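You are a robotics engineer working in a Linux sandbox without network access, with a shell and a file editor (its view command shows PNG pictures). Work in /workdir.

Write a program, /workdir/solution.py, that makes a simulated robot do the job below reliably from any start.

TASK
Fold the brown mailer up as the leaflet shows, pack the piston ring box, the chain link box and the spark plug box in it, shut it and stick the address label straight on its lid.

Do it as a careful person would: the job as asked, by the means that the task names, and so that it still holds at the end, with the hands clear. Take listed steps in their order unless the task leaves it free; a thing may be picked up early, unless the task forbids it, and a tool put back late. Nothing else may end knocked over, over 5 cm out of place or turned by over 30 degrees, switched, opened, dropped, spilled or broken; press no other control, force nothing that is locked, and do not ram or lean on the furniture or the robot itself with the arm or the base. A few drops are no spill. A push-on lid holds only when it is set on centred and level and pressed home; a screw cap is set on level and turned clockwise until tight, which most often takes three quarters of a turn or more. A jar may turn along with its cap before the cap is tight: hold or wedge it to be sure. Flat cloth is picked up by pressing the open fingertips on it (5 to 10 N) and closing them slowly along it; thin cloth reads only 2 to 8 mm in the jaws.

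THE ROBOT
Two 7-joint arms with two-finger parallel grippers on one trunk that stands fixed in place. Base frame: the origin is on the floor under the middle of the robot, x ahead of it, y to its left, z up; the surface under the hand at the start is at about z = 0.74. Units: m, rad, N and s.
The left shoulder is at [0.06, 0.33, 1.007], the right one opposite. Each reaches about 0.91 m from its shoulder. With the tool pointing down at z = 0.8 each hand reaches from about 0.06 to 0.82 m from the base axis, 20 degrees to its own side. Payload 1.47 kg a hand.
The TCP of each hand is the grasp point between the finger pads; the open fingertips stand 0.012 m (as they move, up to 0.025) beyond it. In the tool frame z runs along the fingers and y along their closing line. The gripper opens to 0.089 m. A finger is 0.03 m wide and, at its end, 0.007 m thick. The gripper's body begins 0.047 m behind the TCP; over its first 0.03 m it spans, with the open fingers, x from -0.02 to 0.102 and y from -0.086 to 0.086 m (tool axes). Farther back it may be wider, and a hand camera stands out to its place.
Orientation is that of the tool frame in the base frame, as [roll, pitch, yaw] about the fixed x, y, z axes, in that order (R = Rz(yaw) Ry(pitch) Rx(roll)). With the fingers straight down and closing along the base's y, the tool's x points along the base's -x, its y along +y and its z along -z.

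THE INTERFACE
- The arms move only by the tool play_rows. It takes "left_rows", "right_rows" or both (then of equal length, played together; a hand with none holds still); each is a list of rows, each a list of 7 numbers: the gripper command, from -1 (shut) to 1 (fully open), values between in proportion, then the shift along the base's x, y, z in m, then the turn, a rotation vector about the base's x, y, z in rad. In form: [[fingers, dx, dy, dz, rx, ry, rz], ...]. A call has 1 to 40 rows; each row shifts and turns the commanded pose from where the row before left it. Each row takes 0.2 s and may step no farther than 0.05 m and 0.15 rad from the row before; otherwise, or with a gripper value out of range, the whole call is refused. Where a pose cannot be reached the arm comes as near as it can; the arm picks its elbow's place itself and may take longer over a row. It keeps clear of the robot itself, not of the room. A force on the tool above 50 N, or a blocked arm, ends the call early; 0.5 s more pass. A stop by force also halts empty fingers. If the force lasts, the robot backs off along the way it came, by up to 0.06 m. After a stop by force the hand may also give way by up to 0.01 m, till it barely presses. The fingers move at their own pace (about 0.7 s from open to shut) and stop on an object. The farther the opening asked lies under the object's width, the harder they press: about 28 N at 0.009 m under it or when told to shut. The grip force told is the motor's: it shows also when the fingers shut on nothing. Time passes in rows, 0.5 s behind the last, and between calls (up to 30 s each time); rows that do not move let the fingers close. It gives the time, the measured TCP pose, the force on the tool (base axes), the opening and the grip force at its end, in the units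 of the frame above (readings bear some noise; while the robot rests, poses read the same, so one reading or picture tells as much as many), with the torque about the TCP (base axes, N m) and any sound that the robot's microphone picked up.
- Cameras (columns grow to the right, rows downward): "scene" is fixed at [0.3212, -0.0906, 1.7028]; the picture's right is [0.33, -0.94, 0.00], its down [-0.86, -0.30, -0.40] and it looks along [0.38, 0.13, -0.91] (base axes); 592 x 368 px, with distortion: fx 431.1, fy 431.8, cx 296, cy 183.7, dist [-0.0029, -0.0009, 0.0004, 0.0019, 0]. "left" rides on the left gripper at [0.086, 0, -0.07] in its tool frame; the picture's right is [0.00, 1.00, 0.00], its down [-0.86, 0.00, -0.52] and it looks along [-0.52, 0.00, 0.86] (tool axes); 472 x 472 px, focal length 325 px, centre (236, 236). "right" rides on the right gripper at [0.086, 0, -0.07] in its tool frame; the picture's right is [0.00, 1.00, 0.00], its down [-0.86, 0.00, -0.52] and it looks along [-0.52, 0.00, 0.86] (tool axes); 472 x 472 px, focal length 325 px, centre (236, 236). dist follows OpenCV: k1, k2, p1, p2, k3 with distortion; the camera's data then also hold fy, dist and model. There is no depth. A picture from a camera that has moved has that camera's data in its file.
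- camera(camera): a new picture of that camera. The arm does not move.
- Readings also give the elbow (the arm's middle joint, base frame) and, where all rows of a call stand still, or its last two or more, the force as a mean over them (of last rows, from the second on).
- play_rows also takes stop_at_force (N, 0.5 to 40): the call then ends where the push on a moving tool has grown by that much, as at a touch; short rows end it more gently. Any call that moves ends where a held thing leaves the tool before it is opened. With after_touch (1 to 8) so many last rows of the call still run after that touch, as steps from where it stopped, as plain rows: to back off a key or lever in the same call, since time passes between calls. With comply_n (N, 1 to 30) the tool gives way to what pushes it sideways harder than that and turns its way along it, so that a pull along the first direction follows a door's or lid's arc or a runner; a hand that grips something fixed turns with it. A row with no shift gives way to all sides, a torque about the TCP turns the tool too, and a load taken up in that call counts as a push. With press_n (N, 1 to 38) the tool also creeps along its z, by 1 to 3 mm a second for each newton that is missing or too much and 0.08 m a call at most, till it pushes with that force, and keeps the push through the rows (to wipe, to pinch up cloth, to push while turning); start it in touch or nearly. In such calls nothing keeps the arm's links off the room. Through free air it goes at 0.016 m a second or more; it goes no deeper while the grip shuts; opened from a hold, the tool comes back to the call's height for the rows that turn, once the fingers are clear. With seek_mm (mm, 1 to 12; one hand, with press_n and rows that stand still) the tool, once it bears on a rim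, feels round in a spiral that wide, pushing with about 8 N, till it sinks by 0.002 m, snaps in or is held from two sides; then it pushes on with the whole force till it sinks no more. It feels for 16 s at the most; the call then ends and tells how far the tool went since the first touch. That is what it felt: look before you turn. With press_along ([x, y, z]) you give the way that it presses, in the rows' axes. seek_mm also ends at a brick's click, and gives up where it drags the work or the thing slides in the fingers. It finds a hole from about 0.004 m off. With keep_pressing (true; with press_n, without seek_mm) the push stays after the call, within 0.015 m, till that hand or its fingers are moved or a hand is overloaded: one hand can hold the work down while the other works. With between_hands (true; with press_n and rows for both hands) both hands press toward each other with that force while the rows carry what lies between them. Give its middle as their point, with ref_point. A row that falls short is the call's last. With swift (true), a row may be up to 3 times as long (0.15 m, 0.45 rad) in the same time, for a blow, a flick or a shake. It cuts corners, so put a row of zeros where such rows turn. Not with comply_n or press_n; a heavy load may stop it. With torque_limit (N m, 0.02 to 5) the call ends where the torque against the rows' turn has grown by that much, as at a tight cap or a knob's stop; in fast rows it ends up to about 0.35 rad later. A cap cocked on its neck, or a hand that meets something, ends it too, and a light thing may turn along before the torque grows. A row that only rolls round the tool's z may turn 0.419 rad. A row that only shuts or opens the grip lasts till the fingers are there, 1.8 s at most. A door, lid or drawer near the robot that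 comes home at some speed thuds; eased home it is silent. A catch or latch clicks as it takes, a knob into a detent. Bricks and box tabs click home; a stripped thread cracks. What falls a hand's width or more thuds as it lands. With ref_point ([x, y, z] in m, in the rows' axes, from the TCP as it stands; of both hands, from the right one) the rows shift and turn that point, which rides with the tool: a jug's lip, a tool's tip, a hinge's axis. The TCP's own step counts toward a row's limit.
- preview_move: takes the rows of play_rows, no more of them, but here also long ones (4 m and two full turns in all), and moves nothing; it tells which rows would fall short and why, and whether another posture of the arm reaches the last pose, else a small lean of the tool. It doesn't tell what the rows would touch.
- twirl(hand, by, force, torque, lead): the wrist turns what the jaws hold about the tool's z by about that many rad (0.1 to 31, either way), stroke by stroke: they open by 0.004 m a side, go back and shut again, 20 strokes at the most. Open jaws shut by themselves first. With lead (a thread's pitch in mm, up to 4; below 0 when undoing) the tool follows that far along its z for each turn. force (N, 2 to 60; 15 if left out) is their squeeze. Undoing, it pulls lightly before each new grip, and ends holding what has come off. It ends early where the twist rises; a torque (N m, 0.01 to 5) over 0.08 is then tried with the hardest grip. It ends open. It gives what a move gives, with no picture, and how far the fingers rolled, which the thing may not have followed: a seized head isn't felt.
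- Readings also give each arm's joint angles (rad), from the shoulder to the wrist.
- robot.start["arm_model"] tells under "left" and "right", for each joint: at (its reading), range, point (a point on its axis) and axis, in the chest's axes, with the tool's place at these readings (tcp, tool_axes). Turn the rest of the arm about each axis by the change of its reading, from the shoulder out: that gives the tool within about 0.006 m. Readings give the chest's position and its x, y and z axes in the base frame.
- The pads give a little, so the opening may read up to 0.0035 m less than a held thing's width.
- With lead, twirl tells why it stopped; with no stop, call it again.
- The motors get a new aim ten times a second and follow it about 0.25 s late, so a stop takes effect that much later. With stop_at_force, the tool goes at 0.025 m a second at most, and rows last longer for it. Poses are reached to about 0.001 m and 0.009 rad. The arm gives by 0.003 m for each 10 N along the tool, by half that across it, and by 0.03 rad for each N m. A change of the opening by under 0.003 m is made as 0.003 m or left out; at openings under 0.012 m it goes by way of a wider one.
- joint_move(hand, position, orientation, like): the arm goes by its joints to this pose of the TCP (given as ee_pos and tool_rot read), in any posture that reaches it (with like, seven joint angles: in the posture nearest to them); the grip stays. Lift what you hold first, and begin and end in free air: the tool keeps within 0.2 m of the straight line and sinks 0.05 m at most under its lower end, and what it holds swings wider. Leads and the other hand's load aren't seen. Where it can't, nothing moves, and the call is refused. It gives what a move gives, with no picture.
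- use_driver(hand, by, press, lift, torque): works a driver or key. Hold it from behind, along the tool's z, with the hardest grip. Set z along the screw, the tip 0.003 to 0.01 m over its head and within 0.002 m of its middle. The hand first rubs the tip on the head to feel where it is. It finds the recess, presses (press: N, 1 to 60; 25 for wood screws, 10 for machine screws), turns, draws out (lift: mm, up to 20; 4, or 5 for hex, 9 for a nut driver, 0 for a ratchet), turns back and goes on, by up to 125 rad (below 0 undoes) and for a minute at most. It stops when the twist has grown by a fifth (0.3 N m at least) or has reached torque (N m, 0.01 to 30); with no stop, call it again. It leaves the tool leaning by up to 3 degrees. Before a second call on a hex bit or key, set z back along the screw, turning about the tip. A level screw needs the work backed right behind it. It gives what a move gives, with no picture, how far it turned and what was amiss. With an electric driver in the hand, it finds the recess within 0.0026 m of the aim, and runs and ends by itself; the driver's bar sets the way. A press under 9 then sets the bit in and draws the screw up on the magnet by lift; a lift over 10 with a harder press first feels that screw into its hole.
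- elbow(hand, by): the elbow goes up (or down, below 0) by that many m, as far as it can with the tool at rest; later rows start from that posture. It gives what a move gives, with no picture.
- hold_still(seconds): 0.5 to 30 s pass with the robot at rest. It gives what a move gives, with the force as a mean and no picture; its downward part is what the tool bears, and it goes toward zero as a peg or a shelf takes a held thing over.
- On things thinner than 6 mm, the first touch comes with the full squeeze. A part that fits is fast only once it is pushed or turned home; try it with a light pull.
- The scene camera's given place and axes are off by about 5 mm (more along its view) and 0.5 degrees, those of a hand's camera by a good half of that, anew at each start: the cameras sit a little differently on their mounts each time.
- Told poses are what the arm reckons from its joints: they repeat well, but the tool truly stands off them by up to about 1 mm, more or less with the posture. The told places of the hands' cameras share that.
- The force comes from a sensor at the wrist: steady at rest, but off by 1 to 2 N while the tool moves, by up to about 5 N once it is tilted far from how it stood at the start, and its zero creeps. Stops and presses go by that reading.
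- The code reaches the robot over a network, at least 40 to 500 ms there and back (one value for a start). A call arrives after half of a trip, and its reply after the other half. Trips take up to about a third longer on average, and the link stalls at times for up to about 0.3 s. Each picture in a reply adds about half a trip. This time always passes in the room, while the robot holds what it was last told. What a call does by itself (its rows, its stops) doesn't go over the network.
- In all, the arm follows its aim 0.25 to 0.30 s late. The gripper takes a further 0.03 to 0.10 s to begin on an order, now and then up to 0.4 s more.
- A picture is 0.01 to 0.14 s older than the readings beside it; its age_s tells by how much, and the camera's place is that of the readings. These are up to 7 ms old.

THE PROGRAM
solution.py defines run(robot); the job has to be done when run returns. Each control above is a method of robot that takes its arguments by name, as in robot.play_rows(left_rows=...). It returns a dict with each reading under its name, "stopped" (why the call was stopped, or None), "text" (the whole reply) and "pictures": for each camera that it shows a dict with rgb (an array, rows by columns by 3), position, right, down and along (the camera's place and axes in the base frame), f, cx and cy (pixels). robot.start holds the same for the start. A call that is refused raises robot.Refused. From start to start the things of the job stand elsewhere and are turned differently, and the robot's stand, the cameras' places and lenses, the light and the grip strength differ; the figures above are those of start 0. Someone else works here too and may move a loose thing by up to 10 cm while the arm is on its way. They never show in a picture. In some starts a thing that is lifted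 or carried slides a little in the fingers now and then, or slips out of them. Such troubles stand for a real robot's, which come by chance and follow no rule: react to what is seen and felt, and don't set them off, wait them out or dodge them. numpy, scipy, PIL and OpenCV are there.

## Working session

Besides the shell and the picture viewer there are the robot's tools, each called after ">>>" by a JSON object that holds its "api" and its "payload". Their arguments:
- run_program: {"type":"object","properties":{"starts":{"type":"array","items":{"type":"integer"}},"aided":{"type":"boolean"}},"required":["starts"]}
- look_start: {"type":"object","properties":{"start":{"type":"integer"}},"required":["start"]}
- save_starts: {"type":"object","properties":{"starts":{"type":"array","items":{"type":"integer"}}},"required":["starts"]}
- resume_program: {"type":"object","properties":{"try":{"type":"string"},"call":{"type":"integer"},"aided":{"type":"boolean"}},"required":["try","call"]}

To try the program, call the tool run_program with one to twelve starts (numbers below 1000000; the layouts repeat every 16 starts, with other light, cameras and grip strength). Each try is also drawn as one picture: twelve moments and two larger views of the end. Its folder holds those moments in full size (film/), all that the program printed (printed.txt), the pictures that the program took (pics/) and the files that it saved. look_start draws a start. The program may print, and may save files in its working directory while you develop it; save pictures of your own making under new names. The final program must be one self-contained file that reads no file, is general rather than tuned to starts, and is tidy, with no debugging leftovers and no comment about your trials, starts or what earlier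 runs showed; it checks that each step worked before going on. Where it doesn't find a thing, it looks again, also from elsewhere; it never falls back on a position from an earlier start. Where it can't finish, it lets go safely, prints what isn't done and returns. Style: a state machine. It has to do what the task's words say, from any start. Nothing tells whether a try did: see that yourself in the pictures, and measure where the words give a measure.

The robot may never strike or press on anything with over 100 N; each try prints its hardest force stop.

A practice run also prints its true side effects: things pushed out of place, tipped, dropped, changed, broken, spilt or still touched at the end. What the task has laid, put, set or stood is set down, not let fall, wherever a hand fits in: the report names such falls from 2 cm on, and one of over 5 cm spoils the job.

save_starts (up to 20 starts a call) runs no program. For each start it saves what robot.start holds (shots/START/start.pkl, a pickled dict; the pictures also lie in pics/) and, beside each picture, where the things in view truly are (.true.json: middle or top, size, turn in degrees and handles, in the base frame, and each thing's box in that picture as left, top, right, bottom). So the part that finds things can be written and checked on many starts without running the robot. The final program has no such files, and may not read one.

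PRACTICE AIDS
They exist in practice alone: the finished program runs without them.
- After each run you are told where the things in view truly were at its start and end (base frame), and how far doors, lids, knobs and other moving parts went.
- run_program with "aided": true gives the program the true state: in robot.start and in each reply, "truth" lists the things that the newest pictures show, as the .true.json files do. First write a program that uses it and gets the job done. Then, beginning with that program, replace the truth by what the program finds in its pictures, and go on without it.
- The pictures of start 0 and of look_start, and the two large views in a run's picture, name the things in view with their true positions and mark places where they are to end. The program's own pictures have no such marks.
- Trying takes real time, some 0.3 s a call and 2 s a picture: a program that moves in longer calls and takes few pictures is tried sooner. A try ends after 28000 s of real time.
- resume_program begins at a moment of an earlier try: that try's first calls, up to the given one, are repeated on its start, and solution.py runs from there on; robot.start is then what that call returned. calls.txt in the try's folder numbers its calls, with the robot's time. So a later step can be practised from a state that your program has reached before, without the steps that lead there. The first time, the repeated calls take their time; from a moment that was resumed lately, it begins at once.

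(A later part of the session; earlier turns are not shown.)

```bash
cd /workdir; cat src/d_motion.py src/e_plan.py
```

```text
# Motion

TIP = 24.5
WIDE_OPEN = 88.9
FINGERS_DOWN = np.diag([1.0, -1, -1])
SHOULDER = {side: np.array([side * 330.0, 60]) for side in SIDES}


def tool_axes(pose):
    return turned(-pose[4], pose[3], 0) @ turned(0, 0, pose[5]) @ FINGERS_DOWN


def pose_of(tip, axes, near):
    """The pose with these tool axes; of its bearings the one next to near."""
    wrist = -axes[:, 2]
    flat = max(norm(wrist[:2]), 1e-9)
    lean = np.degrees(np.arctan2(flat, wrist[2])) * wrist[:2] / flat
    camera = turned(-lean[1], lean[0], 0).T @ axes[:, 0]
    return np.r_[tip, lean, near + wrap(np.degrees(np.arctan2(camera[1], camera[0])) - near)]


def mirrored(side, *poses):
    """Poses written for the right hand, as the hand of this side takes them."""
    return [np.array(pose, float) * [side, 1, 1, side, 1, side] + [0, 0, 0, 0, 0, 90 - 90 * side] for pose in poses]


def moved_pose(pose, place, frame=(0, 0, 0)):
    """A pose that is given for a thing at this place, as it reads in a frame."""
    turn = place[2] - frame[2]
    return np.r_[to_local(frame, to_world(place, pose[:3])), to_world((0, 0, turn), pose[3:5]), pose[5] + turn]


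def drawn_back(gap):
    """How far the fingertips stand behind the shut ones at this opening."""
    return np.sqrt(55 ** 2 - 8.2 ** 2) - np.sqrt(55 ** 2 - (max(gap, 1.6) / 2 - 9) ** 2)


def corner_drop(pose):
    """How far the lowest corner of the shut fingertips lies under their middle."""
    return abs(tool_axes(pose)[2, :2]) @ [15, 4.8]


def grip_command(gap):
    return float(np.clip(2 * gap / WIDE_OPEN - 1, -1, 1))


class Arms:
    """Both arms, commanded by poses in a work frame that lies at some place on the table."""

    def __init__(self, robot):
        self.robot, self.reply = robot, robot.start
        self.frame, self.table = np.zeros(3), dict.fromkeys(SIDES, 0.0)
        self.pose, self.commanded, self.gap, self.pressing, self.heard = {}, {}, {}, set(), ''
        for hand in SIDES:
            self.sync(hand)
            self.gap[hand] = min(self.opening(hand), WIDE_OPEN)

    def reading(self, hand, name):
        return np.array(self.reply[f'{NAME[hand]}_{name}'])

    def opening(self, hand):
        return float(self.reading(hand, 'finger_gap')) * 1000

    def force(self, hand):
        return turned(0, 0, -self.frame[2]) @ BASE_TO_WORLD @ self.reading(hand, 'ft_force')

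    def tool(self, hand):
        """The measured grasp point and tool axes in the base frame."""
        return self.reading(hand, 'ee_pos'), Rotation.from_euler('xyz', self.reading(hand, 'tool_rot')).as_matrix()

    def measured(self, hand):
        point, axes = self.tool(hand)
        tip = from_base(point + axes[:, 2] * TIP / 1000) - self.table[hand] * UP
        near = self.heading(hand, tip) - hand * np.degrees(self.reading(hand, 'joint angles')[6]) - self.frame[2]
        if hand in self.pose:
            near = self.pose[hand][5]
        return pose_of(to_local(self.frame, tip), turned(0, 0, -self.frame[2]) @ BASE_TO_WORLD @ axes, near)

    @staticmethod
    def heading(hand, point):
        away = point[:2] - SHOULDER[hand]
        return 90 - np.degrees(np.arctan2(away[0], away[1]))

    def sync(self, hand):
        self.pose[hand], self.commanded[hand] = self.measured(hand), self.tool(hand)

    def work_at(self, place):
        """Moves the work frame; the hands stay where they are."""
        self.pose = {hand: moved_pose(pose, self.frame, place) for hand, pose in self.pose.items()}
        self.frame = np.array(place, float)

    def in_base(self, hand, pose):
        axes = BASE_TO_WORLD.T @ turned(0, 0, self.frame[2]) @ tool_axes(pose)
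        tip = BASE_TO_WORLD.T @ (to_world(self.frame, pose[:3]) + (TABLE_HEIGHT + self.table[hand]) * UP)
        return (tip - axes[:, 2] * TIP) / 1000, axes

    def call(self, control, **arguments):
        try:
            self.reply = getattr(self.robot, control)(**arguments)
        except self.robot.Refused as refusal:
            raise Trouble(f'{control} was refused: {refusal}')
        self.heard += ' '.join(re.findall(r'heard.*', self.reply['text']))
        return self.reply.get('stopped') or ''

    def rows(self, hand, steps):
        """Rows through these (pose, gap) steps, and the command that they end on."""
        (point, axes), rows = self.commanded[hand], []
        for pose, gap in steps:
            goal, goal_axes = self.in_base(hand, pose)
            shift = np.round(goal - point, 4)
            turn = np.round(Rotation.from_matrix(goal_axes @ axes.T).as_rotvec(), 3)
            point, axes = point + shift, Rotation.from_rotvec(turn).as_matrix() @ axes
            rows.append([grip_command(gap), *shift.tolist(), *turn.tolist()])
        return rows, (point, axes)

    def steps(self, paths, step, swing, gaps):
        """Cuts the paths, which have equally many poses, into equally many steps of one row each."""
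        steps, last = {hand: [] for hand in paths}, {hand: np.r_[self.pose[hand], self.gap[hand]] for hand in paths}
        for index, poses in enumerate(zip(*paths.values())):
            ways = {hand: np.r_[pose, gaps[index] if gaps else self.gap[hand]] - last[hand]
                    for hand, pose in zip(paths, poses)}
            count = int(np.ceil(max(max(norm(way[:3]) / step, (norm(way[3:5]) + abs(way[5])) / swing, 0.1)
                                    for way in ways.values())))
            for hand, way in ways.items():
                states = last[hand] + np.outer(np.arange(1, count + 1) / count, way)
                steps[hand] += [(state[:6], state[6]) for state in states]
                last[hand] = states[-1]
        return steps

    def play(self, paths, step=30, swing=7.5, still=0, gap=None, gaps=None, **options):
        """Moves one or both hands through poses, by at most step and swing a row.

        gap is an opening to take at once, gaps the openings to reach at the poses. Tells whether a touch that
        was asked for ended the move.
        """
        if gap is not None:
            self.gap.update(dict.fromkeys(paths, gap))
        steps = {hand: way + way[-1:] * still for hand, way in self.steps(paths, step, swing, gaps).items()}
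        restarts = 0
        while any(steps.values()):
            rows = {hand: self.rows(hand, way[:40]) for hand, way in steps.items()}
            stopped = self.call('play_rows', **{f'{NAME[hand]}_rows': rows[hand][0] for hand in rows}, **options)
            done = 40
            jolt = 'passed its limit' in stopped and any(f'{NAME[hand]} hand' in stopped for hand in self.pressing)
            if ('held thing' in stopped or jolt) and restarts < 4:
                restarts, done = restarts + 1, int(re.search(r'row (\d+)', stopped).group(1)) - 1
                self.take_up_again([hand for hand in SIDES if hand not in steps])
            elif stopped or 'out of reach' in self.reply['text']:
                for hand in steps if 'as was asked' in stopped else SIDES:
                    self.sync(hand)
                require('as was asked' in stopped, f'a move was cut short ({stopped or "out of reach"})')
                return True
            else:
                for hand, way in steps.items():
                    self.commanded[hand], (self.pose[hand], self.gap[hand]) = rows[hand][1], way[:40][-1]
                    self.pose[hand] = self.pose[hand].copy()
            steps = {hand: way[done:] for hand, way in steps.items()}
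        return False

    def take_up_again(self, idle):
        """A stop drops the commands of both hands: an idle hand that was pressing gets its own back."""
        for hand in SIDES:
            wanted = self.pose[hand]
            self.sync(hand)
            if hand in idle and norm(wanted[:3] - self.pose[hand][:3]) > 2:
                way = [((self.pose[hand] + wanted) / 2, self.gap[hand])] + [(wanted, self.gap[hand])] * 2
                rows, self.commanded[hand] = self.rows(hand, way)
                self.call('play_rows', **{f'{NAME[hand]}_rows': rows})
                self.pose[hand] = wanted

    def go(self, hand, *poses, **options):
        return self.play({hand: poses}, **options)

    def by(self, hand, *shift, **options):
        return self.go(hand, self.pose[hand] + np.r_[shift, np.zeros(6 - len(shift))], **options)

    def grip(self, hand, gap):
        """Opens or shuts the jaws and tells the opening that they come to."""
        self.by(hand, gap=gap, still=4)
        return self.opening(hand)

    def wait(self, seconds):
        self.call('hold_still', seconds=seconds)

    def track(self, hand, *poses, step=8, most=25):
        """Goes through poses against a load, and makes up for what the arm gives."""
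        lag = self.pose[hand][:3] - self.measured(hand)[:3]
        for pose in poses:
            self.go(hand, np.r_[pose[:3] + lag, pose[3:]], step=step)
            lag += pose[:3] - self.measured(hand)[:3]
            lag *= min(1, most / max(norm(lag), 1e-6))

    def straighten(self, hand):
        """Brings the arm back to its plain posture if its joints have wound up, and to its pose; for free air."""
        pose = self.pose[hand]
        heading = self.heading(hand, to_world(self.frame, pose[:3]))
        like = np.radians([hand * (heading - 90), 17, 0, 103, 0, 57, hand * (heading - pose[5] - self.frame[2])])
        if abs(self.reading(hand, 'joint angles') - like)[[0, 2, 4, 6]].max() > 0.5:
            point, axes = self.in_base(hand, pose)
            self.call('joint_move', hand=NAME[hand], position=point.tolist(), like=like.tolist(),
                      orientation=Rotation.from_matrix(axes).as_euler('xyz').tolist())
            self.sync(hand)
        elif norm(self.measured(hand)[:3] - pose[:3]) > 4:
            self.sync(hand)
            self.go(hand, pose, still=1)

    def give(self, hand, point):
        """The arm's compliance (mm/N) with its fingertips at this point."""
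        out = np.r_[np.array(point[:2]) - to_local(self.frame, SHOULDER[hand]), 0]
        out /= norm(out)
        axes = np.array([out, np.cross(UP, out), UP])
        return axes.T @ np.array([[0.55, 0, 0.33], [0, 0.65, 0], [0.33, 0, 0.5]]) @ axes

    def spare_reach(self, hand, pose):
        """By how much the arm could reach farther out than this pose; 293 mm lie between fingertips and wrist."""
        wrist = to_world(self.frame, np.array(pose[:3]) - 293 * tool_axes(pose)[:, 2])
        return 68 + np.sqrt(max(645 ** 2 - (wrist[2] - 267) ** 2, 0)) - norm(wrist[:2] - SHOULDER[hand])

    def pulled_in(self, hand, pose):
        """The pose, moved toward the shoulder as far as it is out of reach."""
        pose = np.array(pose, float)
        out = pose[:2] - to_local(self.frame, SHOULDER[hand])
        pose[:2] += out / norm(out) * min(self.spare_reach(hand, pose) - 5, 0)
        return pose

    def leaned_in(self, hand, pose, about=0):
        """The pose, leaning toward the robot if it is out of reach; the point this far up the fingers stays."""
        pose = np.array(pose, float)
        while self.spare_reach(hand, pose) < 4 and pose[4] > -45:
            pose += [0, about * sin(1), 0, 0, -1, 0]
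        return pose

    def note_table(self, hand, height):
        """The fingertips rest on something this high above the table: corrects the table's height."""
        error = self.measured(hand)[2] - height
        self.table[hand] += error
        self.pose[hand][2] -= error

    def press(self, spots, force, sideways=(0, 0)):
        """Sets shut fingertips on the flat card, at (x, y, lean, lean, bearing) for each hand, and presses."""
        wanted = np.r_[sideways, force]
        on = {hand: np.r_[spot[:2], CARD + corner_drop(np.r_[0, spot]), spot[2:]] for hand, spot in spots.items()}
        self.play({hand: [pose + np.r_[20 * UP, 0, 0, 0]] for hand, pose in on.items()}, gap=0)
        self.play({hand: [pose + np.r_[5 * UP, 0, 0, 0]] for hand, pose in on.items()}, step=10, still=1)
        idle = {hand: self.force(hand) for hand in on}
        self.play({hand: [pose - np.r_[0.7 * self.give(hand, pose) @ wanted, 0, 0, 0]] for hand, pose in on.items()},
                  step=3, still=1)
        for _ in range(8):
            excess = {hand: self.force(hand) - idle[hand] - wanted for hand in on}
            if max(abs(error).max() for error in excess.values()) < 2.5:
                break
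            self.play({hand: [self.pose[hand] + np.r_[np.clip(error * [0.7, 0.7, 0.4], -6, 6), 0, 0, 0]]
                       for hand, error in excess.items()}, step=5, still=1)
        require(all(abs(self.measured(hand)[2] - on[hand][2]) < 4 for hand in on), 'a fingertip is not on the card')
        self.pressing = set(on)

    def ease_off(self, hands, height):
        """Takes the load off pressing fingertips where they stand, then lifts them."""
        self.pressing = set()
        self.play({hand: [np.r_[self.measured(hand)[:3] + UP, self.pose[hand][3:]]] for hand in hands}, step=4)
        self.play({hand: [self.pose[hand] + np.r_[height * UP, 0, 0, 0]] for hand in hands}, step=20)

    def pry(self, hand, edge, push, bearing, radius, force, angles, inward=None, tilt=0):
        """Lifts a panel from the first of the angles on: the side of the finger bears on its edge and swings up.

        edge is where the flat panel ends, push the way in which the finger bears on it, inward the way to the
        crease and radius the distance to that. The finger rolls by tilt, which takes a corner of it under the edge.
        Tells the last of the angles at which the panel was still felt.
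        """
        edge, push, inward = (np.r_[vector, 0.0] for vector in (edge, push, push if inward is None else inward))
        give, correction, rest = self.give(hand, edge), np.zeros(3), angles[0]
        depth = min(radius * sin(rest), 30)

        def load(angle):
            return -force * (push + (push @ inward) * (inward * (cos(angle) - 1) - UP * sin(angle)))

        def pose(angle, off=0, up=0):
            tip = edge + radius * ((1 - cos(angle)) * inward + sin(angle) * UP) - (15 + off) * push
            tip += 0 if off else correction - give @ load(angle)
            tip[2] = min(tip[2] - 0.5, radius * (1.3 * sin(angle) - 0.3 * sin(rest)) - 0.3) - depth
            roll = tilt * np.interp(angle, (0, 12), (0, 1)) * abs(inward[[1, 0]])
            pose = self.leaned_in(hand, [*tip, *roll, bearing], depth)
            pose[2] = max(pose[2], corner_drop(pose) - 0.8) + up
            return pose

        def bearing_force(angle):
            felt, swing = self.force(hand) - idle, inward * sin(angle) + UP * cos(angle)
            error = felt - load(angle)
            change = 0.8 * give @ (error - (error @ swing) * swing)
            correction[:] += change * min(1, 4 / max(norm(change), 1e-6))
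            return felt @ load(angle) / force

        self.go(hand, pose(rest, 9, 15 + depth), gap=0)
        self.go(hand, pose(rest, 9, 4.5), step=8, still=1)
        idle = self.force(hand)
        if depth < 30:
            self.go(hand, pose(rest, 9, -2), step=2, still=1)
            if (self.force(hand) - idle)[2] > 1.5:
                self.note_table(hand, corner_drop(self.pose[hand]))
        self.go(hand, pose(rest, 9, 0.2), pose(rest, 2, -0.3), pose(rest), step=3, still=1)
        for attempt in range(6):
            if bearing_force(rest) > 0.8 * force:
                break
            require(attempt < 5, 'the fingertip does not meet the edge')
            correction[2] = 0
            self.go(hand, pose(rest), step=3, still=1)
        self.go(hand, pose(rest, up=-1.5))
        for start, end in zip(angles, angles[1:]):
            self.go(hand, *[pose(angle) for angle in np.linspace(start, end, int((end - start) / 2.5) + 2)[1:]], step=10)
            if bearing_force(end) < 0.2 * force:
                return start
        return angles[-1]

# Planning

def at_places(places, points):
    """The points of a thing at each of many places."""
    places = np.asarray(places, float)[..., None, :]
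    x, y = np.asarray(points, float)[:, :2].T
    c, s = cos(places[..., 2]), sin(places[..., 2])
    return np.stack([places[..., 0] + c * x - s * y, places[..., 1] + s * x + c * y], -1)


def shortfall(room, wanted):
    return np.maximum(wanted - room, 0).max(-1)


def mailer_rim():
    """Points along the outline of the flat mailer."""
    half = np.array([(0, -116), (112, -114), (137, -99), (137, -56), (223, -48), (223, 48), (137, 56), (133, 195),
                     (75, 220), (75, 265), (55, 278), (0, 278)], float)
    half = np.vstack([np.linspace(a, b, int(norm(b - a) / 30) + 1, endpoint=False) for a, b in zip(half, half[1:])])
    return np.vstack([half, half * [-1, 1]])


RIM = mailer_rim()
HAND_ROOM = np.array([(side * x, y) for side in SIDES for x, y in (
    (265, -50), (265, 0), (280, 45), (280, 90), (280, 135), (225, 145), (170, 145))] + [(-110, 260), (-125, 300)])


def working_place(ground):
    """Where the flat mailer lies best for folding: square to the robot, in reach, with room for the hands."""
    places = grid(np.arange(-120, 121, 5), ground.edge + np.arange(50, 240, 5)).reshape(-1, 3)
    far_edge = at_places(places, [(-100, 232)])[:, 0]
    cost = (abs(places[:, 0]) * 0.3 + abs(places[:, 1] - 450) * 0.5
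            + 5 * shortfall(ground.room(at_places(places, RIM)), 20)
            + 2 * shortfall(ground.room(at_places(places, HAND_ROOM)), 20)
            + 5 * np.maximum(norm(far_edge - SHOULDER[LEFT]) - 708, 0)
            + 40 * (abs(places[:, 1] - 118 - ground.edge) < 16))
    return places[np.argmin(cost)]


def slide_route(ground, start, goal):
    """A way from start to goal, straight or by one stop, on which the flat mailer keeps off other things."""
    stops = np.vstack([grid(np.arange(-200, 201, 20), ground.edge + np.arange(50, 260, 20), turn).reshape(-1, 3)
                       for turn in np.linspace(start[2], goal[2], 4)] + [goal])
    part = np.linspace(0.1, 1, 10)[:, None, None]
    places = np.concatenate([start + part * (stops - start), stops + part * (goal - stops)])
    length = norm((stops - start) * [1, 1, 2]) + norm((goal - stops) * [1, 1, 2])
    cost = shortfall(ground.room(at_places(places, RIM)), 14).sum(0) + 0.1 * length
    cost[-1] -= 12
    stop = stops[np.argmin(cost)]
    return [goal] if np.array_equal(stop, goal) else [stop, goal]


def drag_spots(ground, folds, start, end):
    """Two spots on panels that lie flat, where the fingertips can press all the way from start to end."""
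    spots = [(side * x, 0) for side in SIDES for x in (35, 122, 190)]
    spots += [(x, y) for x in (-50, 0, 50) for y in (-85, 85, 170, 245) if y > 0 or 'front' not in folds]
    ways = at_places(np.linspace(start, end, 4), spots).transpose(1, 0, 2)

    def cost(pair):
        left, right = ways[list(pair)]
        return (np.maximum(230 - (right - left)[:, 0], 0).max() + 0.2 * abs(norm(right - left)[0] - 260)
                + 3 * shortfall(ground.room(np.vstack([left, right])), 70)
                + 10 * shortfall(np.r_[left[:, 1], right[:, 1]] - ground.edge, 25)
                + 10 * shortfall(-norm(np.vstack([left - SHOULDER[LEFT], right - SHOULDER[RIGHT]])), -690))

    best = min(((i, j) for i in range(len(spots)) for j in range(len(spots)) if i != j), key=cost)
    return {side: np.array(spots[index], float) for side, index in zip(SIDES, best)}
```

```bash
cd /workdir; cat src/f_job.py
```

```text
# The job

HOME = [175, 10, 250, 0, 0, 0]
ASIDE = [600, 290, 340, 0, 0, 0]
PACKING = {'piston ring box': ((-24, 20), 56), 'chain link box': ((36, 22), 32), 'spark plug box': ((0, -25), 78)}
FRONT_GRIP = [30, -54, 46, 40, 0, 0]
LABEL_GRIP = (33, -16.5)
LABEL_ON_LID = (20, 0)
LID_TOP = 64.5
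CARRY = 95


def lid_axes(angle):
    """Axes of the lid at this angle: across it, from its crease to the flap, and inward."""
    return np.array([[1, 0, 0], [0, -sin(angle), cos(angle)], [0, -cos(angle), -sin(angle)]]).T


def on_lid(angle, across, along, inward):
    return np.array([0, 54, 64.7]) + lid_axes(angle) @ [across, along, inward]


def on_flap(lid, flap, along):
    """A point on the tuck flap's outer face."""
    return on_lid(lid, 15, 104.4, 0) + lid_axes(lid + flap) @ [0, along, -CARD / 2]


def flap_grip(lid, flap, drawn=19):
    """The pose of the right hand that holds the tuck flap from its end."""
    axes = lid_axes(lid + flap)
    return pose_of(on_lid(lid, 28, 104.4, 0) + drawn * axes[:, 1], axes[:, [0, 2, 1]] * [1, 1, -1], 0)


def one_finger_at(point, finger, gap, lean):
    """The pose with open jaws along y whose near (-1) or far (1) fingertip is at this point."""
    tip = (point - finger * gap / 2 * np.array([0, cos(lean), -sin(lean)])
           - drawn_back(gap) * np.array([0, sin(lean), cos(lean)]))
    return np.r_[tip, 0, lean, 0]


def held_label(pose, slip):
    """The label in the right hand's jaws; slip is its shift and turn about the fingertips, and how it sags."""
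    corners = to_world(slip[:3], block((*LABEL_SIZE, 0))[0] - [*LABEL_GRIP, 0])
    return [pose[:3] + corners @ (tool_axes(pose)[:, [0, 2, 1]] * [1, 1, -1] @ turned(*slip[3:], 0)).T]


def wing_push(angle, lean, off=0):
    """The pose in which a corner of the right fingertip holds the right wing of the upright lid at this angle."""
    behind = lid_axes(0) @ [sin(angle), 0, -cos(angle)]
    axes = tool_axes([0, 0, 0, 35, lean, 0])
    corner = np.clip(behind @ axes[:, :2] / 0.2, -1, 1) * [15, 4.8]
    return np.r_[on_lid(0, 79.5 + 38 * cos(angle), 56, 38 * sin(angle)) + behind * (CARD / 2 + off)
                 + axes[:, :2] @ corner, 35, lean, 0]


class Job:
    """The state machine: each state is a method that does one step, checks it and names the next state."""

    def __init__(self, robot):
        self.robot, self.arms = robot, Arms(robot)
        self.cameras = {name: Camera() for name in ('scene', 'left', 'right')}
        self.place = self.goal = self.label = self.ground = None
        self.folds, self.loose, self.fixed, self.boxes, self.clicks_before = {}, set(), set(), {}, {}
        self.done, self.side, self.holder, self.carried = set(), RIGHT, None, None

    # Looking

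    def view(self, hand=None):
        name = NAME.get(hand, 'scene')
        table = self.arms.table.get(hand, np.mean(list(self.arms.table.values())))
        return View(self.robot.camera(camera=name)['pictures'][name], self.cameras[name], table)

    def step_aside(self):
        arms, frame = self.arms, self.arms.frame
        arms.work_at((0, 0, 0))
        arms.play({hand: [np.r_[arms.pose[hand][:2], max(arms.pose[hand][2], 280), arms.pose[hand][3:]],
                          *mirrored(hand, ASIDE)] for hand in SIDES}, step=45)
        arms.work_at(frame)

    def find(self, what, kind, shape, turns, cell, level=0.0):
        """Looks over the whole table for a thing: from above, and failing that with each hand from several spots."""
        self.step_aside()
        place, score = search(self.view(), kind, shape, np.array([0, 560.0]), 500, turns, cell, level)
        for hand in SIDES:
            for spot in ((330, 450), (250, 680), (0, 560)):
                if score < 0.65:
                    self.arms.work_at((0, 0, 0))
                    self.arms.go(hand, self.arms.pulled_in(hand, *mirrored(hand, [*spot, 300, 0, 0, 0])), still=1)
                    place, score = search(self.view(hand), kind, shape, self.arms.pose[hand][:2], 300, turns, cell, level)
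                    self.step_aside()
        require(score >= 0.65, f'the {what} is nowhere to be seen')
        return place

    def find_box(self, name):
        colour, size = BOXES[name]
        self.boxes[name] = self.find(name, colour, block(size), np.arange(-90, 90, 10), 3, size[2] / 2)

    def find_label(self):
        self.label = self.find('address label', 'white', block((*LABEL_SIZE, 0), FEEDER_HEIGHT),
                               np.arange(-90, 90, 10), 3, FEEDER_HEIGHT)

    def see(self, hand, kind, shape, near, reach, beyond, level):
        """The exact place of a small thing under a hand's camera, or None."""
        view = self.view(hand)
        place, score = search(view, kind, shape, near, reach, near[2] + np.arange(-90, 90, 6), 2, level)
        if score < 0.6:
            return None
        place, unsure, met = fit([view], lambda values: placed(shape, values), place, [10, 10, 10], kind, beyond,
                                 (6, 4, 3))
        return place if met > 0.35 and unsure[:2].max() < 1.5 else None

    def home(self, *hands):
        """Lifts the hands to their spots high up beside the mailer, from where their cameras see it whole."""
        arms = self.arms
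        arms.work_at((*self.place[:2], np.clip(self.place[2], -20, 20)))
        goals = {hand: arms.pulled_in(hand, *mirrored(hand, HOME)) for hand in hands or SIDES}
        arms.play({hand: [np.r_[arms.pose[hand][:2], max(arms.pose[hand][2], 150), arms.pose[hand][3:]],
                          np.r_[goal[:5], arms.pose[hand][5]], goal] for hand, goal in goals.items()}, step=45, still=1)
        for hand in goals:
            arms.straighten(hand)
        arms.work_at(self.place)

    def expect(self, folds):
        """Notes the angles that a step is about to leave; the next look seeks these creases over their whole range."""
        self.folds.update(folds)
        self.loose |= set(folds)

    def settle(self, folds):
        """Notes creases that are locked from now on."""
        self.folds.update(folds)
        self.fixed |= set(folds)
        self.loose -= set(folds)

    def look(self, *hands):
        """Finds the mailer's place and angles anew, and tells by how much it has moved."""
        hands, free = hands or SIDES, [name for name in self.folds if name not in self.fixed]
        for attempt in range(2):
            views = []
            for shift in (-80, 160, -80) if self.loose or attempt else (0,):
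                if shift:
                    self.arms.play({hand: [self.arms.pose[hand] + [0, shift, 0, 0, 0, 0]] for hand in hands}, step=45, still=1)
                if len(views) < 2 * len(hands):
                    views += [self.view(hand) for hand in hands]
            if attempt:
                views.append(self.view())
            folds = scan_folds(views, self.place, self.folds, self.loose)
            shape = mailer_shape(folds)
            found, _ = search(views[0], 'card', shape, self.place, 140, self.place[2] + np.arange(-33, 34, 3), 4)
            place = max((fit_mailer(views, guess, folds, [])[0] for guess in (self.place, found)),
                        key=lambda place: agreement(views, placed(shape, place)))
            moved = max(norm(place[:2] - self.place[:2]), 2 * abs(place[2] - self.place[2]))
            if moved > 5:
                folds = scan_folds(views, place, self.folds, self.loose)
            place, folds, sure = fit_mailer(views, place, folds, free)
            if sure:
                self.place = (place + self.place) / 2 if len(views) == 1 and moved < 3 else place
                self.folds, self.loose = folds, set()
                self.arms.work_at(self.place)
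                return moved
        raise Trouble('the mailer is not seen as it should be')

    def review(self):
        """Takes both hands off the mailer and looks at it."""
        if self.holder:
            self.arms.ease_off([self.holder], 110)
            self.holder = None
        self.home()
        self.look()

    def astray(self):
        if 'folded' in self.done:
            return (abs(self.place - self.goal) > [60, 45, 15]).any() or self.place[1] < self.ground.edge + 60
        return (abs(self.place - self.goal) > [22, 20, 6]).any()

    def undisturbed(self):
        """Whether the hands' cameras, from where they are, show card and table where they should be."""
        solids, views = placed(mailer_shape(self.folds), self.place), [self.view(hand) for hand in SIDES]
        return all(np.where(silhouette([view.project(solid) for solid in solids], view.kinds.shape),
                            view.mask('table'), view.mask('card')).mean() < 0.06 for view in views)

    def hold_down(self, hand, spot, force, sideways=(0, 0)):
        """One hand pins the mailer's floor down; the other one looks where it lies, before and after."""
        over, = mirrored(hand, [*spot[:2], 130, *spot[2:]])
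        self.arms.go(hand, np.r_[self.arms.pose[hand][:5], over[5]], over, step=45, gap=0, still=1)
        require(self.look(-hand) < 6, 'the mailer was moved')
        self.holder = hand
        self.arms.press({hand: np.delete(over, 2)}, force, sideways)
        require(self.look(-hand) < 6, 'the mailer was moved')

    # Getting ready

    def survey(self):
        arms, flat = self.arms, mailer_shape({})
        self.place = self.find('mailer', 'card', flat, np.arange(-180, 180, 5), 6)
        arms.work_at((0, 0, 0))
        views, middle = [], to_world(self.place, (0, 50))
        for hand in SIDES:
            arms.go(hand, *mirrored(hand, [hand * self.place[0], self.place[1], 200, 0, 0, 0]), step=45, gap=0)
            arms.by(hand, 0, 0, -170, step=45)
            require(arms.by(hand, 0, 0, -50, step=2.5, stop_at_force=4), 'the table is not felt')
            arms.note_table(hand, CARD)
            arms.by(hand, 0, 0, 240, step=45)
            for bearing, lean, out in ((0, 0, 70), (90, 25, 10), (270, 0, 70)):
                pose, = mirrored(hand, [0, 0, 270, -lean * cos(bearing), -lean * sin(bearing), bearing])
                pose[:2] = middle + out * np.array([cos(pose[5]), sin(pose[5])])
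                arms.go(hand, arms.pulled_in(hand, pose), step=45, still=1)
                views.append(self.view(hand))
            self.step_aside()
        views.append(self.view())
        places = np.array([search(view, 'card', flat, self.place, 60, self.place[2] + np.arange(-8, 9, 2), 4)[0]
                           for view in views])
        require(abs(places - self.place)[:, :2].max() < 30, 'the mailer was moved while it was being measured')
        self.place, met = calibrate(views, np.median(places, 0))
        require(met > 0.7, 'the pictures of the mailer do not agree')
        for name in BOXES:
            self.find_box(name)
        self.find_label()
        things = [solid for name, place in self.boxes.items() for solid in placed(block(BOXES[name][1]), place)]
        self.ground = Ground(views, things + placed(flat, self.place), self.label)
        self.goal = working_place(self.ground)
        return 'clear_table'

    def swept(self):
        """A map of the distance from all that the flat mailer passes over, and that the fingertips work in."""
        if 'folded' in self.done:
            return self.ground.distances(placed([prism(rectangle(-190, 190, -300, 190), 0, 1)], self.place))
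        stops = [self.place, *slide_route(self.ground, self.place, self.goal)]
        places = np.vstack([np.linspace(start, end, 12) for start, end in zip(stops, stops[1:])])
        work = [prism(rectangle(-255, 255, -25, 25), 0, 1), prism(rectangle(-190, 190, -115, 190), 0, 1),
                prism(rectangle(-120, 0, 0, 250), 0, 1)]
        return self.ground.distances([solid for place in places for solid in placed(mailer_shape({}), place)]
                                     + placed(work, self.goal))

    def clear_table(self):
        swept = self.swept()
        in_the_way = [name for name, place in self.boxes.items()
                      if self.ground.room(placed(block(BOXES[name][1]), place)[0], swept).min() < 12]
        if not in_the_way:
            return 'square_up'
        self.pick(in_the_way[0], 0)
        self.park()
        return 'clear_table'

    def square_up(self):
        """Drags the mailer to its working place with a fingertip of each hand."""
        arms = self.arms
        for stroke in range(10):
            self.review()
            if (abs(self.place - self.goal) < [10, 8, 2.5]).all():
                return self.next_step()
            way = slide_route(self.ground, self.place, self.goal)[0] - self.place
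            way /= np.ceil(max(abs(way[2]) / 45, norm(way[:2]) / 200))
            spots = drag_spots(self.ground, self.folds, self.place, self.place + way)
            bearings = {hand: 90 - 90 * hand - way[2] / 2 for hand in SIDES}
            arms.work_at((0, 0, 0))
            tips = {hand: to_world(self.place, spot) for hand, spot in spots.items()}
            arms.play({hand: [arms.pulled_in(hand, [*tips[hand], 130, 0, 0, bearings[hand]])] for hand in SIDES}, gap=0)
            arms.press({hand: [*tips[hand], 0, 0, bearings[hand]] for hand in SIDES}, 14)
            require(self.undisturbed(), 'the mailer was moved')
            places = np.linspace(self.place, self.place + way, 7)[1:]
            arms.play({hand: [arms.pose[hand] + np.r_[to_world(place, spots[hand]) - tips[hand], 0, 0, 0,
                                                      place[2] - self.place[2]] for place in places]
                       for hand in SIDES}, step=5)
            arms.ease_off(SIDES, 30)
            self.place = self.place + 0.9 * way
        raise Trouble('the mailer does not come to lie square')

    # Carrying boxes

    def grips(self, name, place, detour):
        """Ways for the left hand to hold a box at this place, as (cost, pose, width), in the world frame.

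        detour is the cost of a grip from which the box cannot go straight into the mailer.
        """
        size, others, tall, ways = BOXES[name][1], self.others(name), self.tall(), []
        heading = self.arms.heading(LEFT, place)
        for quarter, lean in product(range(4), (0, 8, -8, 16, -16, 24, -24)):
            width, bearing = size[1 - quarter % 2], heading + wrap(place[2] + 90 * quarter - heading)
            pose = np.r_[place[:2], 40, lean * cos(bearing), lean * sin(bearing), bearing]
            if self.arms.spare_reach(LEFT, pose) < 0:
                continue
            pose[2] = size[2] - 8 + 8 * sin(abs(lean))
            pose[:3] += drawn_back(width) * tool_axes(pose)[:, 2]
            spread = min(width + 20, WIDE_OPEN) / 2
            fingers = to_world((*place[:2], bearing), list(product((-15, 0, 15), (-spread - 10, -spread, spread, spread + 10))))
            body = to_world((*place[:2], bearing), np.add([(0, -80), (0, 80), (-50, 0), (70, 0), (105, 0)], (90 * sin(lean), 0)))
            cost = (5 * shortfall(np.minimum(self.ground.room(fingers), self.ground.room(fingers, others)), 6)
                    + 0.5 * shortfall(self.ground.room(body), 20) + shortfall(self.ground.room(body, tall), 15)
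                    + 3 * max(abs(bearing - heading) - 160, 0) + abs(lean) + 0.1 * width
                    + detour * (lean != 0 or width != PACKING[name][1]))
            ways.append((cost, pose, width))
        return sorted(ways, key=lambda way: way[0])

    def tall(self):
        """A map of the distance from the mailer once it stands up."""
        standing = [prism(rectangle(-93, 93, -56, 56), 0, 1), prism(rectangle(-135, 135, 56, 150), 0, 1)]
        return self.ground.distances(placed(standing, self.place if self.folds else (0, 2000, 0)))

    def others(self, name):
        """A map of the distance from the other boxes."""
        return self.ground.distances([solid for other, place in self.boxes.items() if other != name
                                      for solid in placed(block(BOXES[other][1]), place)])

    def pick(self, name, detour):
        """Takes a box with the left hand, and notes how the hand stands to it."""
        arms, (colour, size) = self.arms, BOXES[name]
        for _ in range(5):
            arms.work_at((0, 0, 0))
            ways = self.grips(name, self.boxes[name], detour)
            require(ways, f'the {name} is out of reach')
            _, pose, width = ways[0]
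            over = arms.pulled_in(LEFT, np.r_[pose[:2], CARRY, pose[3:]])
            high = 250 if norm(arms.pose[LEFT][:2] - over[:2]) > 60 else CARRY
            arms.go(LEFT, arms.pulled_in(LEFT, np.r_[arms.pose[LEFT][:2], high, arms.pose[LEFT][3:]]),
                    arms.pulled_in(LEFT, np.r_[over[:2], high, over[3:]]), over, step=45, still=1,
                    gap=min(width + 20, WIDE_OPEN))
            place = self.see(LEFT, colour, block(size), self.boxes[name], 130, ['table', 'card'], size[2] / 2)
            if place is None:
                self.find_box(name)
                continue
            place[2] = self.boxes[name][2] + wrap(place[2] - self.boxes[name][2], 90 if size[0] == size[1] else 180)
            moved, self.boxes[name] = norm(place[:2] - self.boxes[name][:2]), place
            _, pose, width = min(self.grips(name, place, detour) or [(0, pose, width)],
                                 key=lambda way: way[0] + abs(way[1][5] - over[5]))
            if moved > 25:
                continue
            arms.go(LEFT, np.r_[pose[:2], 40, pose[3:]], gap=min(width + 20, WIDE_OPEN), still=1)
            blocked = arms.go(LEFT, pose, step=5, stop_at_force=8)
            if not blocked and abs(arms.grip(LEFT, width - 7) - width) < 4:
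                arms.go(LEFT, np.r_[pose[:2], 40, pose[3:]], step=12, still=1)
                if abs(arms.opening(LEFT) - width) < 4:
                    self.carried = name, width, moved_pose(pose, np.zeros(3), place)
                    return
            arms.grip(LEFT, min(width + 20, WIDE_OPEN))
            arms.go(LEFT, over, step=20)
        raise Trouble(f'the {name} cannot be picked up')

    def still_carried(self):
        if self.carried and abs(self.arms.opening(LEFT) - self.carried[1]) > 4:
            self.carried = None
        return self.carried is not None

    def set_down(self, pose):
        """Lowers the carried box to the pose, by touch, and lets go."""
        arms = self.arms
        require(self.still_carried(), 'a box has slipped out of the jaws')
        arms.go(LEFT, pose + np.r_[4 * UP, 0, 0, 0], step=5, stop_at_force=5) or arms.by(LEFT, 0, 0, -6, step=1.5, stop_at_force=3)
        require(arms.pose[LEFT][2] < pose[2] + 24, 'the box has met something on its way down')
        arms.grip(LEFT, self.carried[1] + 5.5)
        self.carried = None
        arms.by(LEFT, 0, 0, 28, step=10)

    def park(self):
        """Sets the carried box down on a spot that is out of the way and from where it can be packed."""
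        arms, ground, (name, _, grip) = self.arms, self.ground, self.carried
        arms.work_at((0, 0, 0))
        places = np.vstack([grid(np.arange(-450, -100, 10), np.arange(ground.edge + 50, 780, 10), bearing - grip[5])
                            .reshape(-1, 3) for bearing in (-45, 0, 45, 90, 135, 180)])
        spots = at_places(places, block(BOXES[name][1])[0])
        cost = (5 * shortfall(ground.room(spots, self.swept()), 20) + 2 * shortfall(ground.room(spots), 35)
                + 3 * shortfall(ground.room(spots, self.others(name)), 38)
                + 0.05 * norm(places[:, :2] - self.boxes[name][:2])
                + 3 * np.maximum(norm(places[:, :2] - SHOULDER[LEFT]) - 690, 0)
                + 0.02 * abs(places[:, 2] + grip[5] - arms.pose[LEFT][5]))
        place = places[min(np.argsort(cost)[:60], key=lambda index: cost[index] + min(
            [way[0] for way in self.grips(name, places[index], 400)] + [500]))]
        pose, height = moved_pose(grip, place), max(arms.pose[LEFT][2], 45)
        arms.go(LEFT, *[arms.pulled_in(LEFT, np.r_[stop[:2], height, stop[3:]]) for stop in (arms.pose[LEFT], pose)],
                step=25, still=1)
        self.boxes[name] = place
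        self.set_down(pose)
        arms.go(LEFT, arms.pulled_in(LEFT, np.r_[pose[:2], CARRY, pose[3:]]))
```

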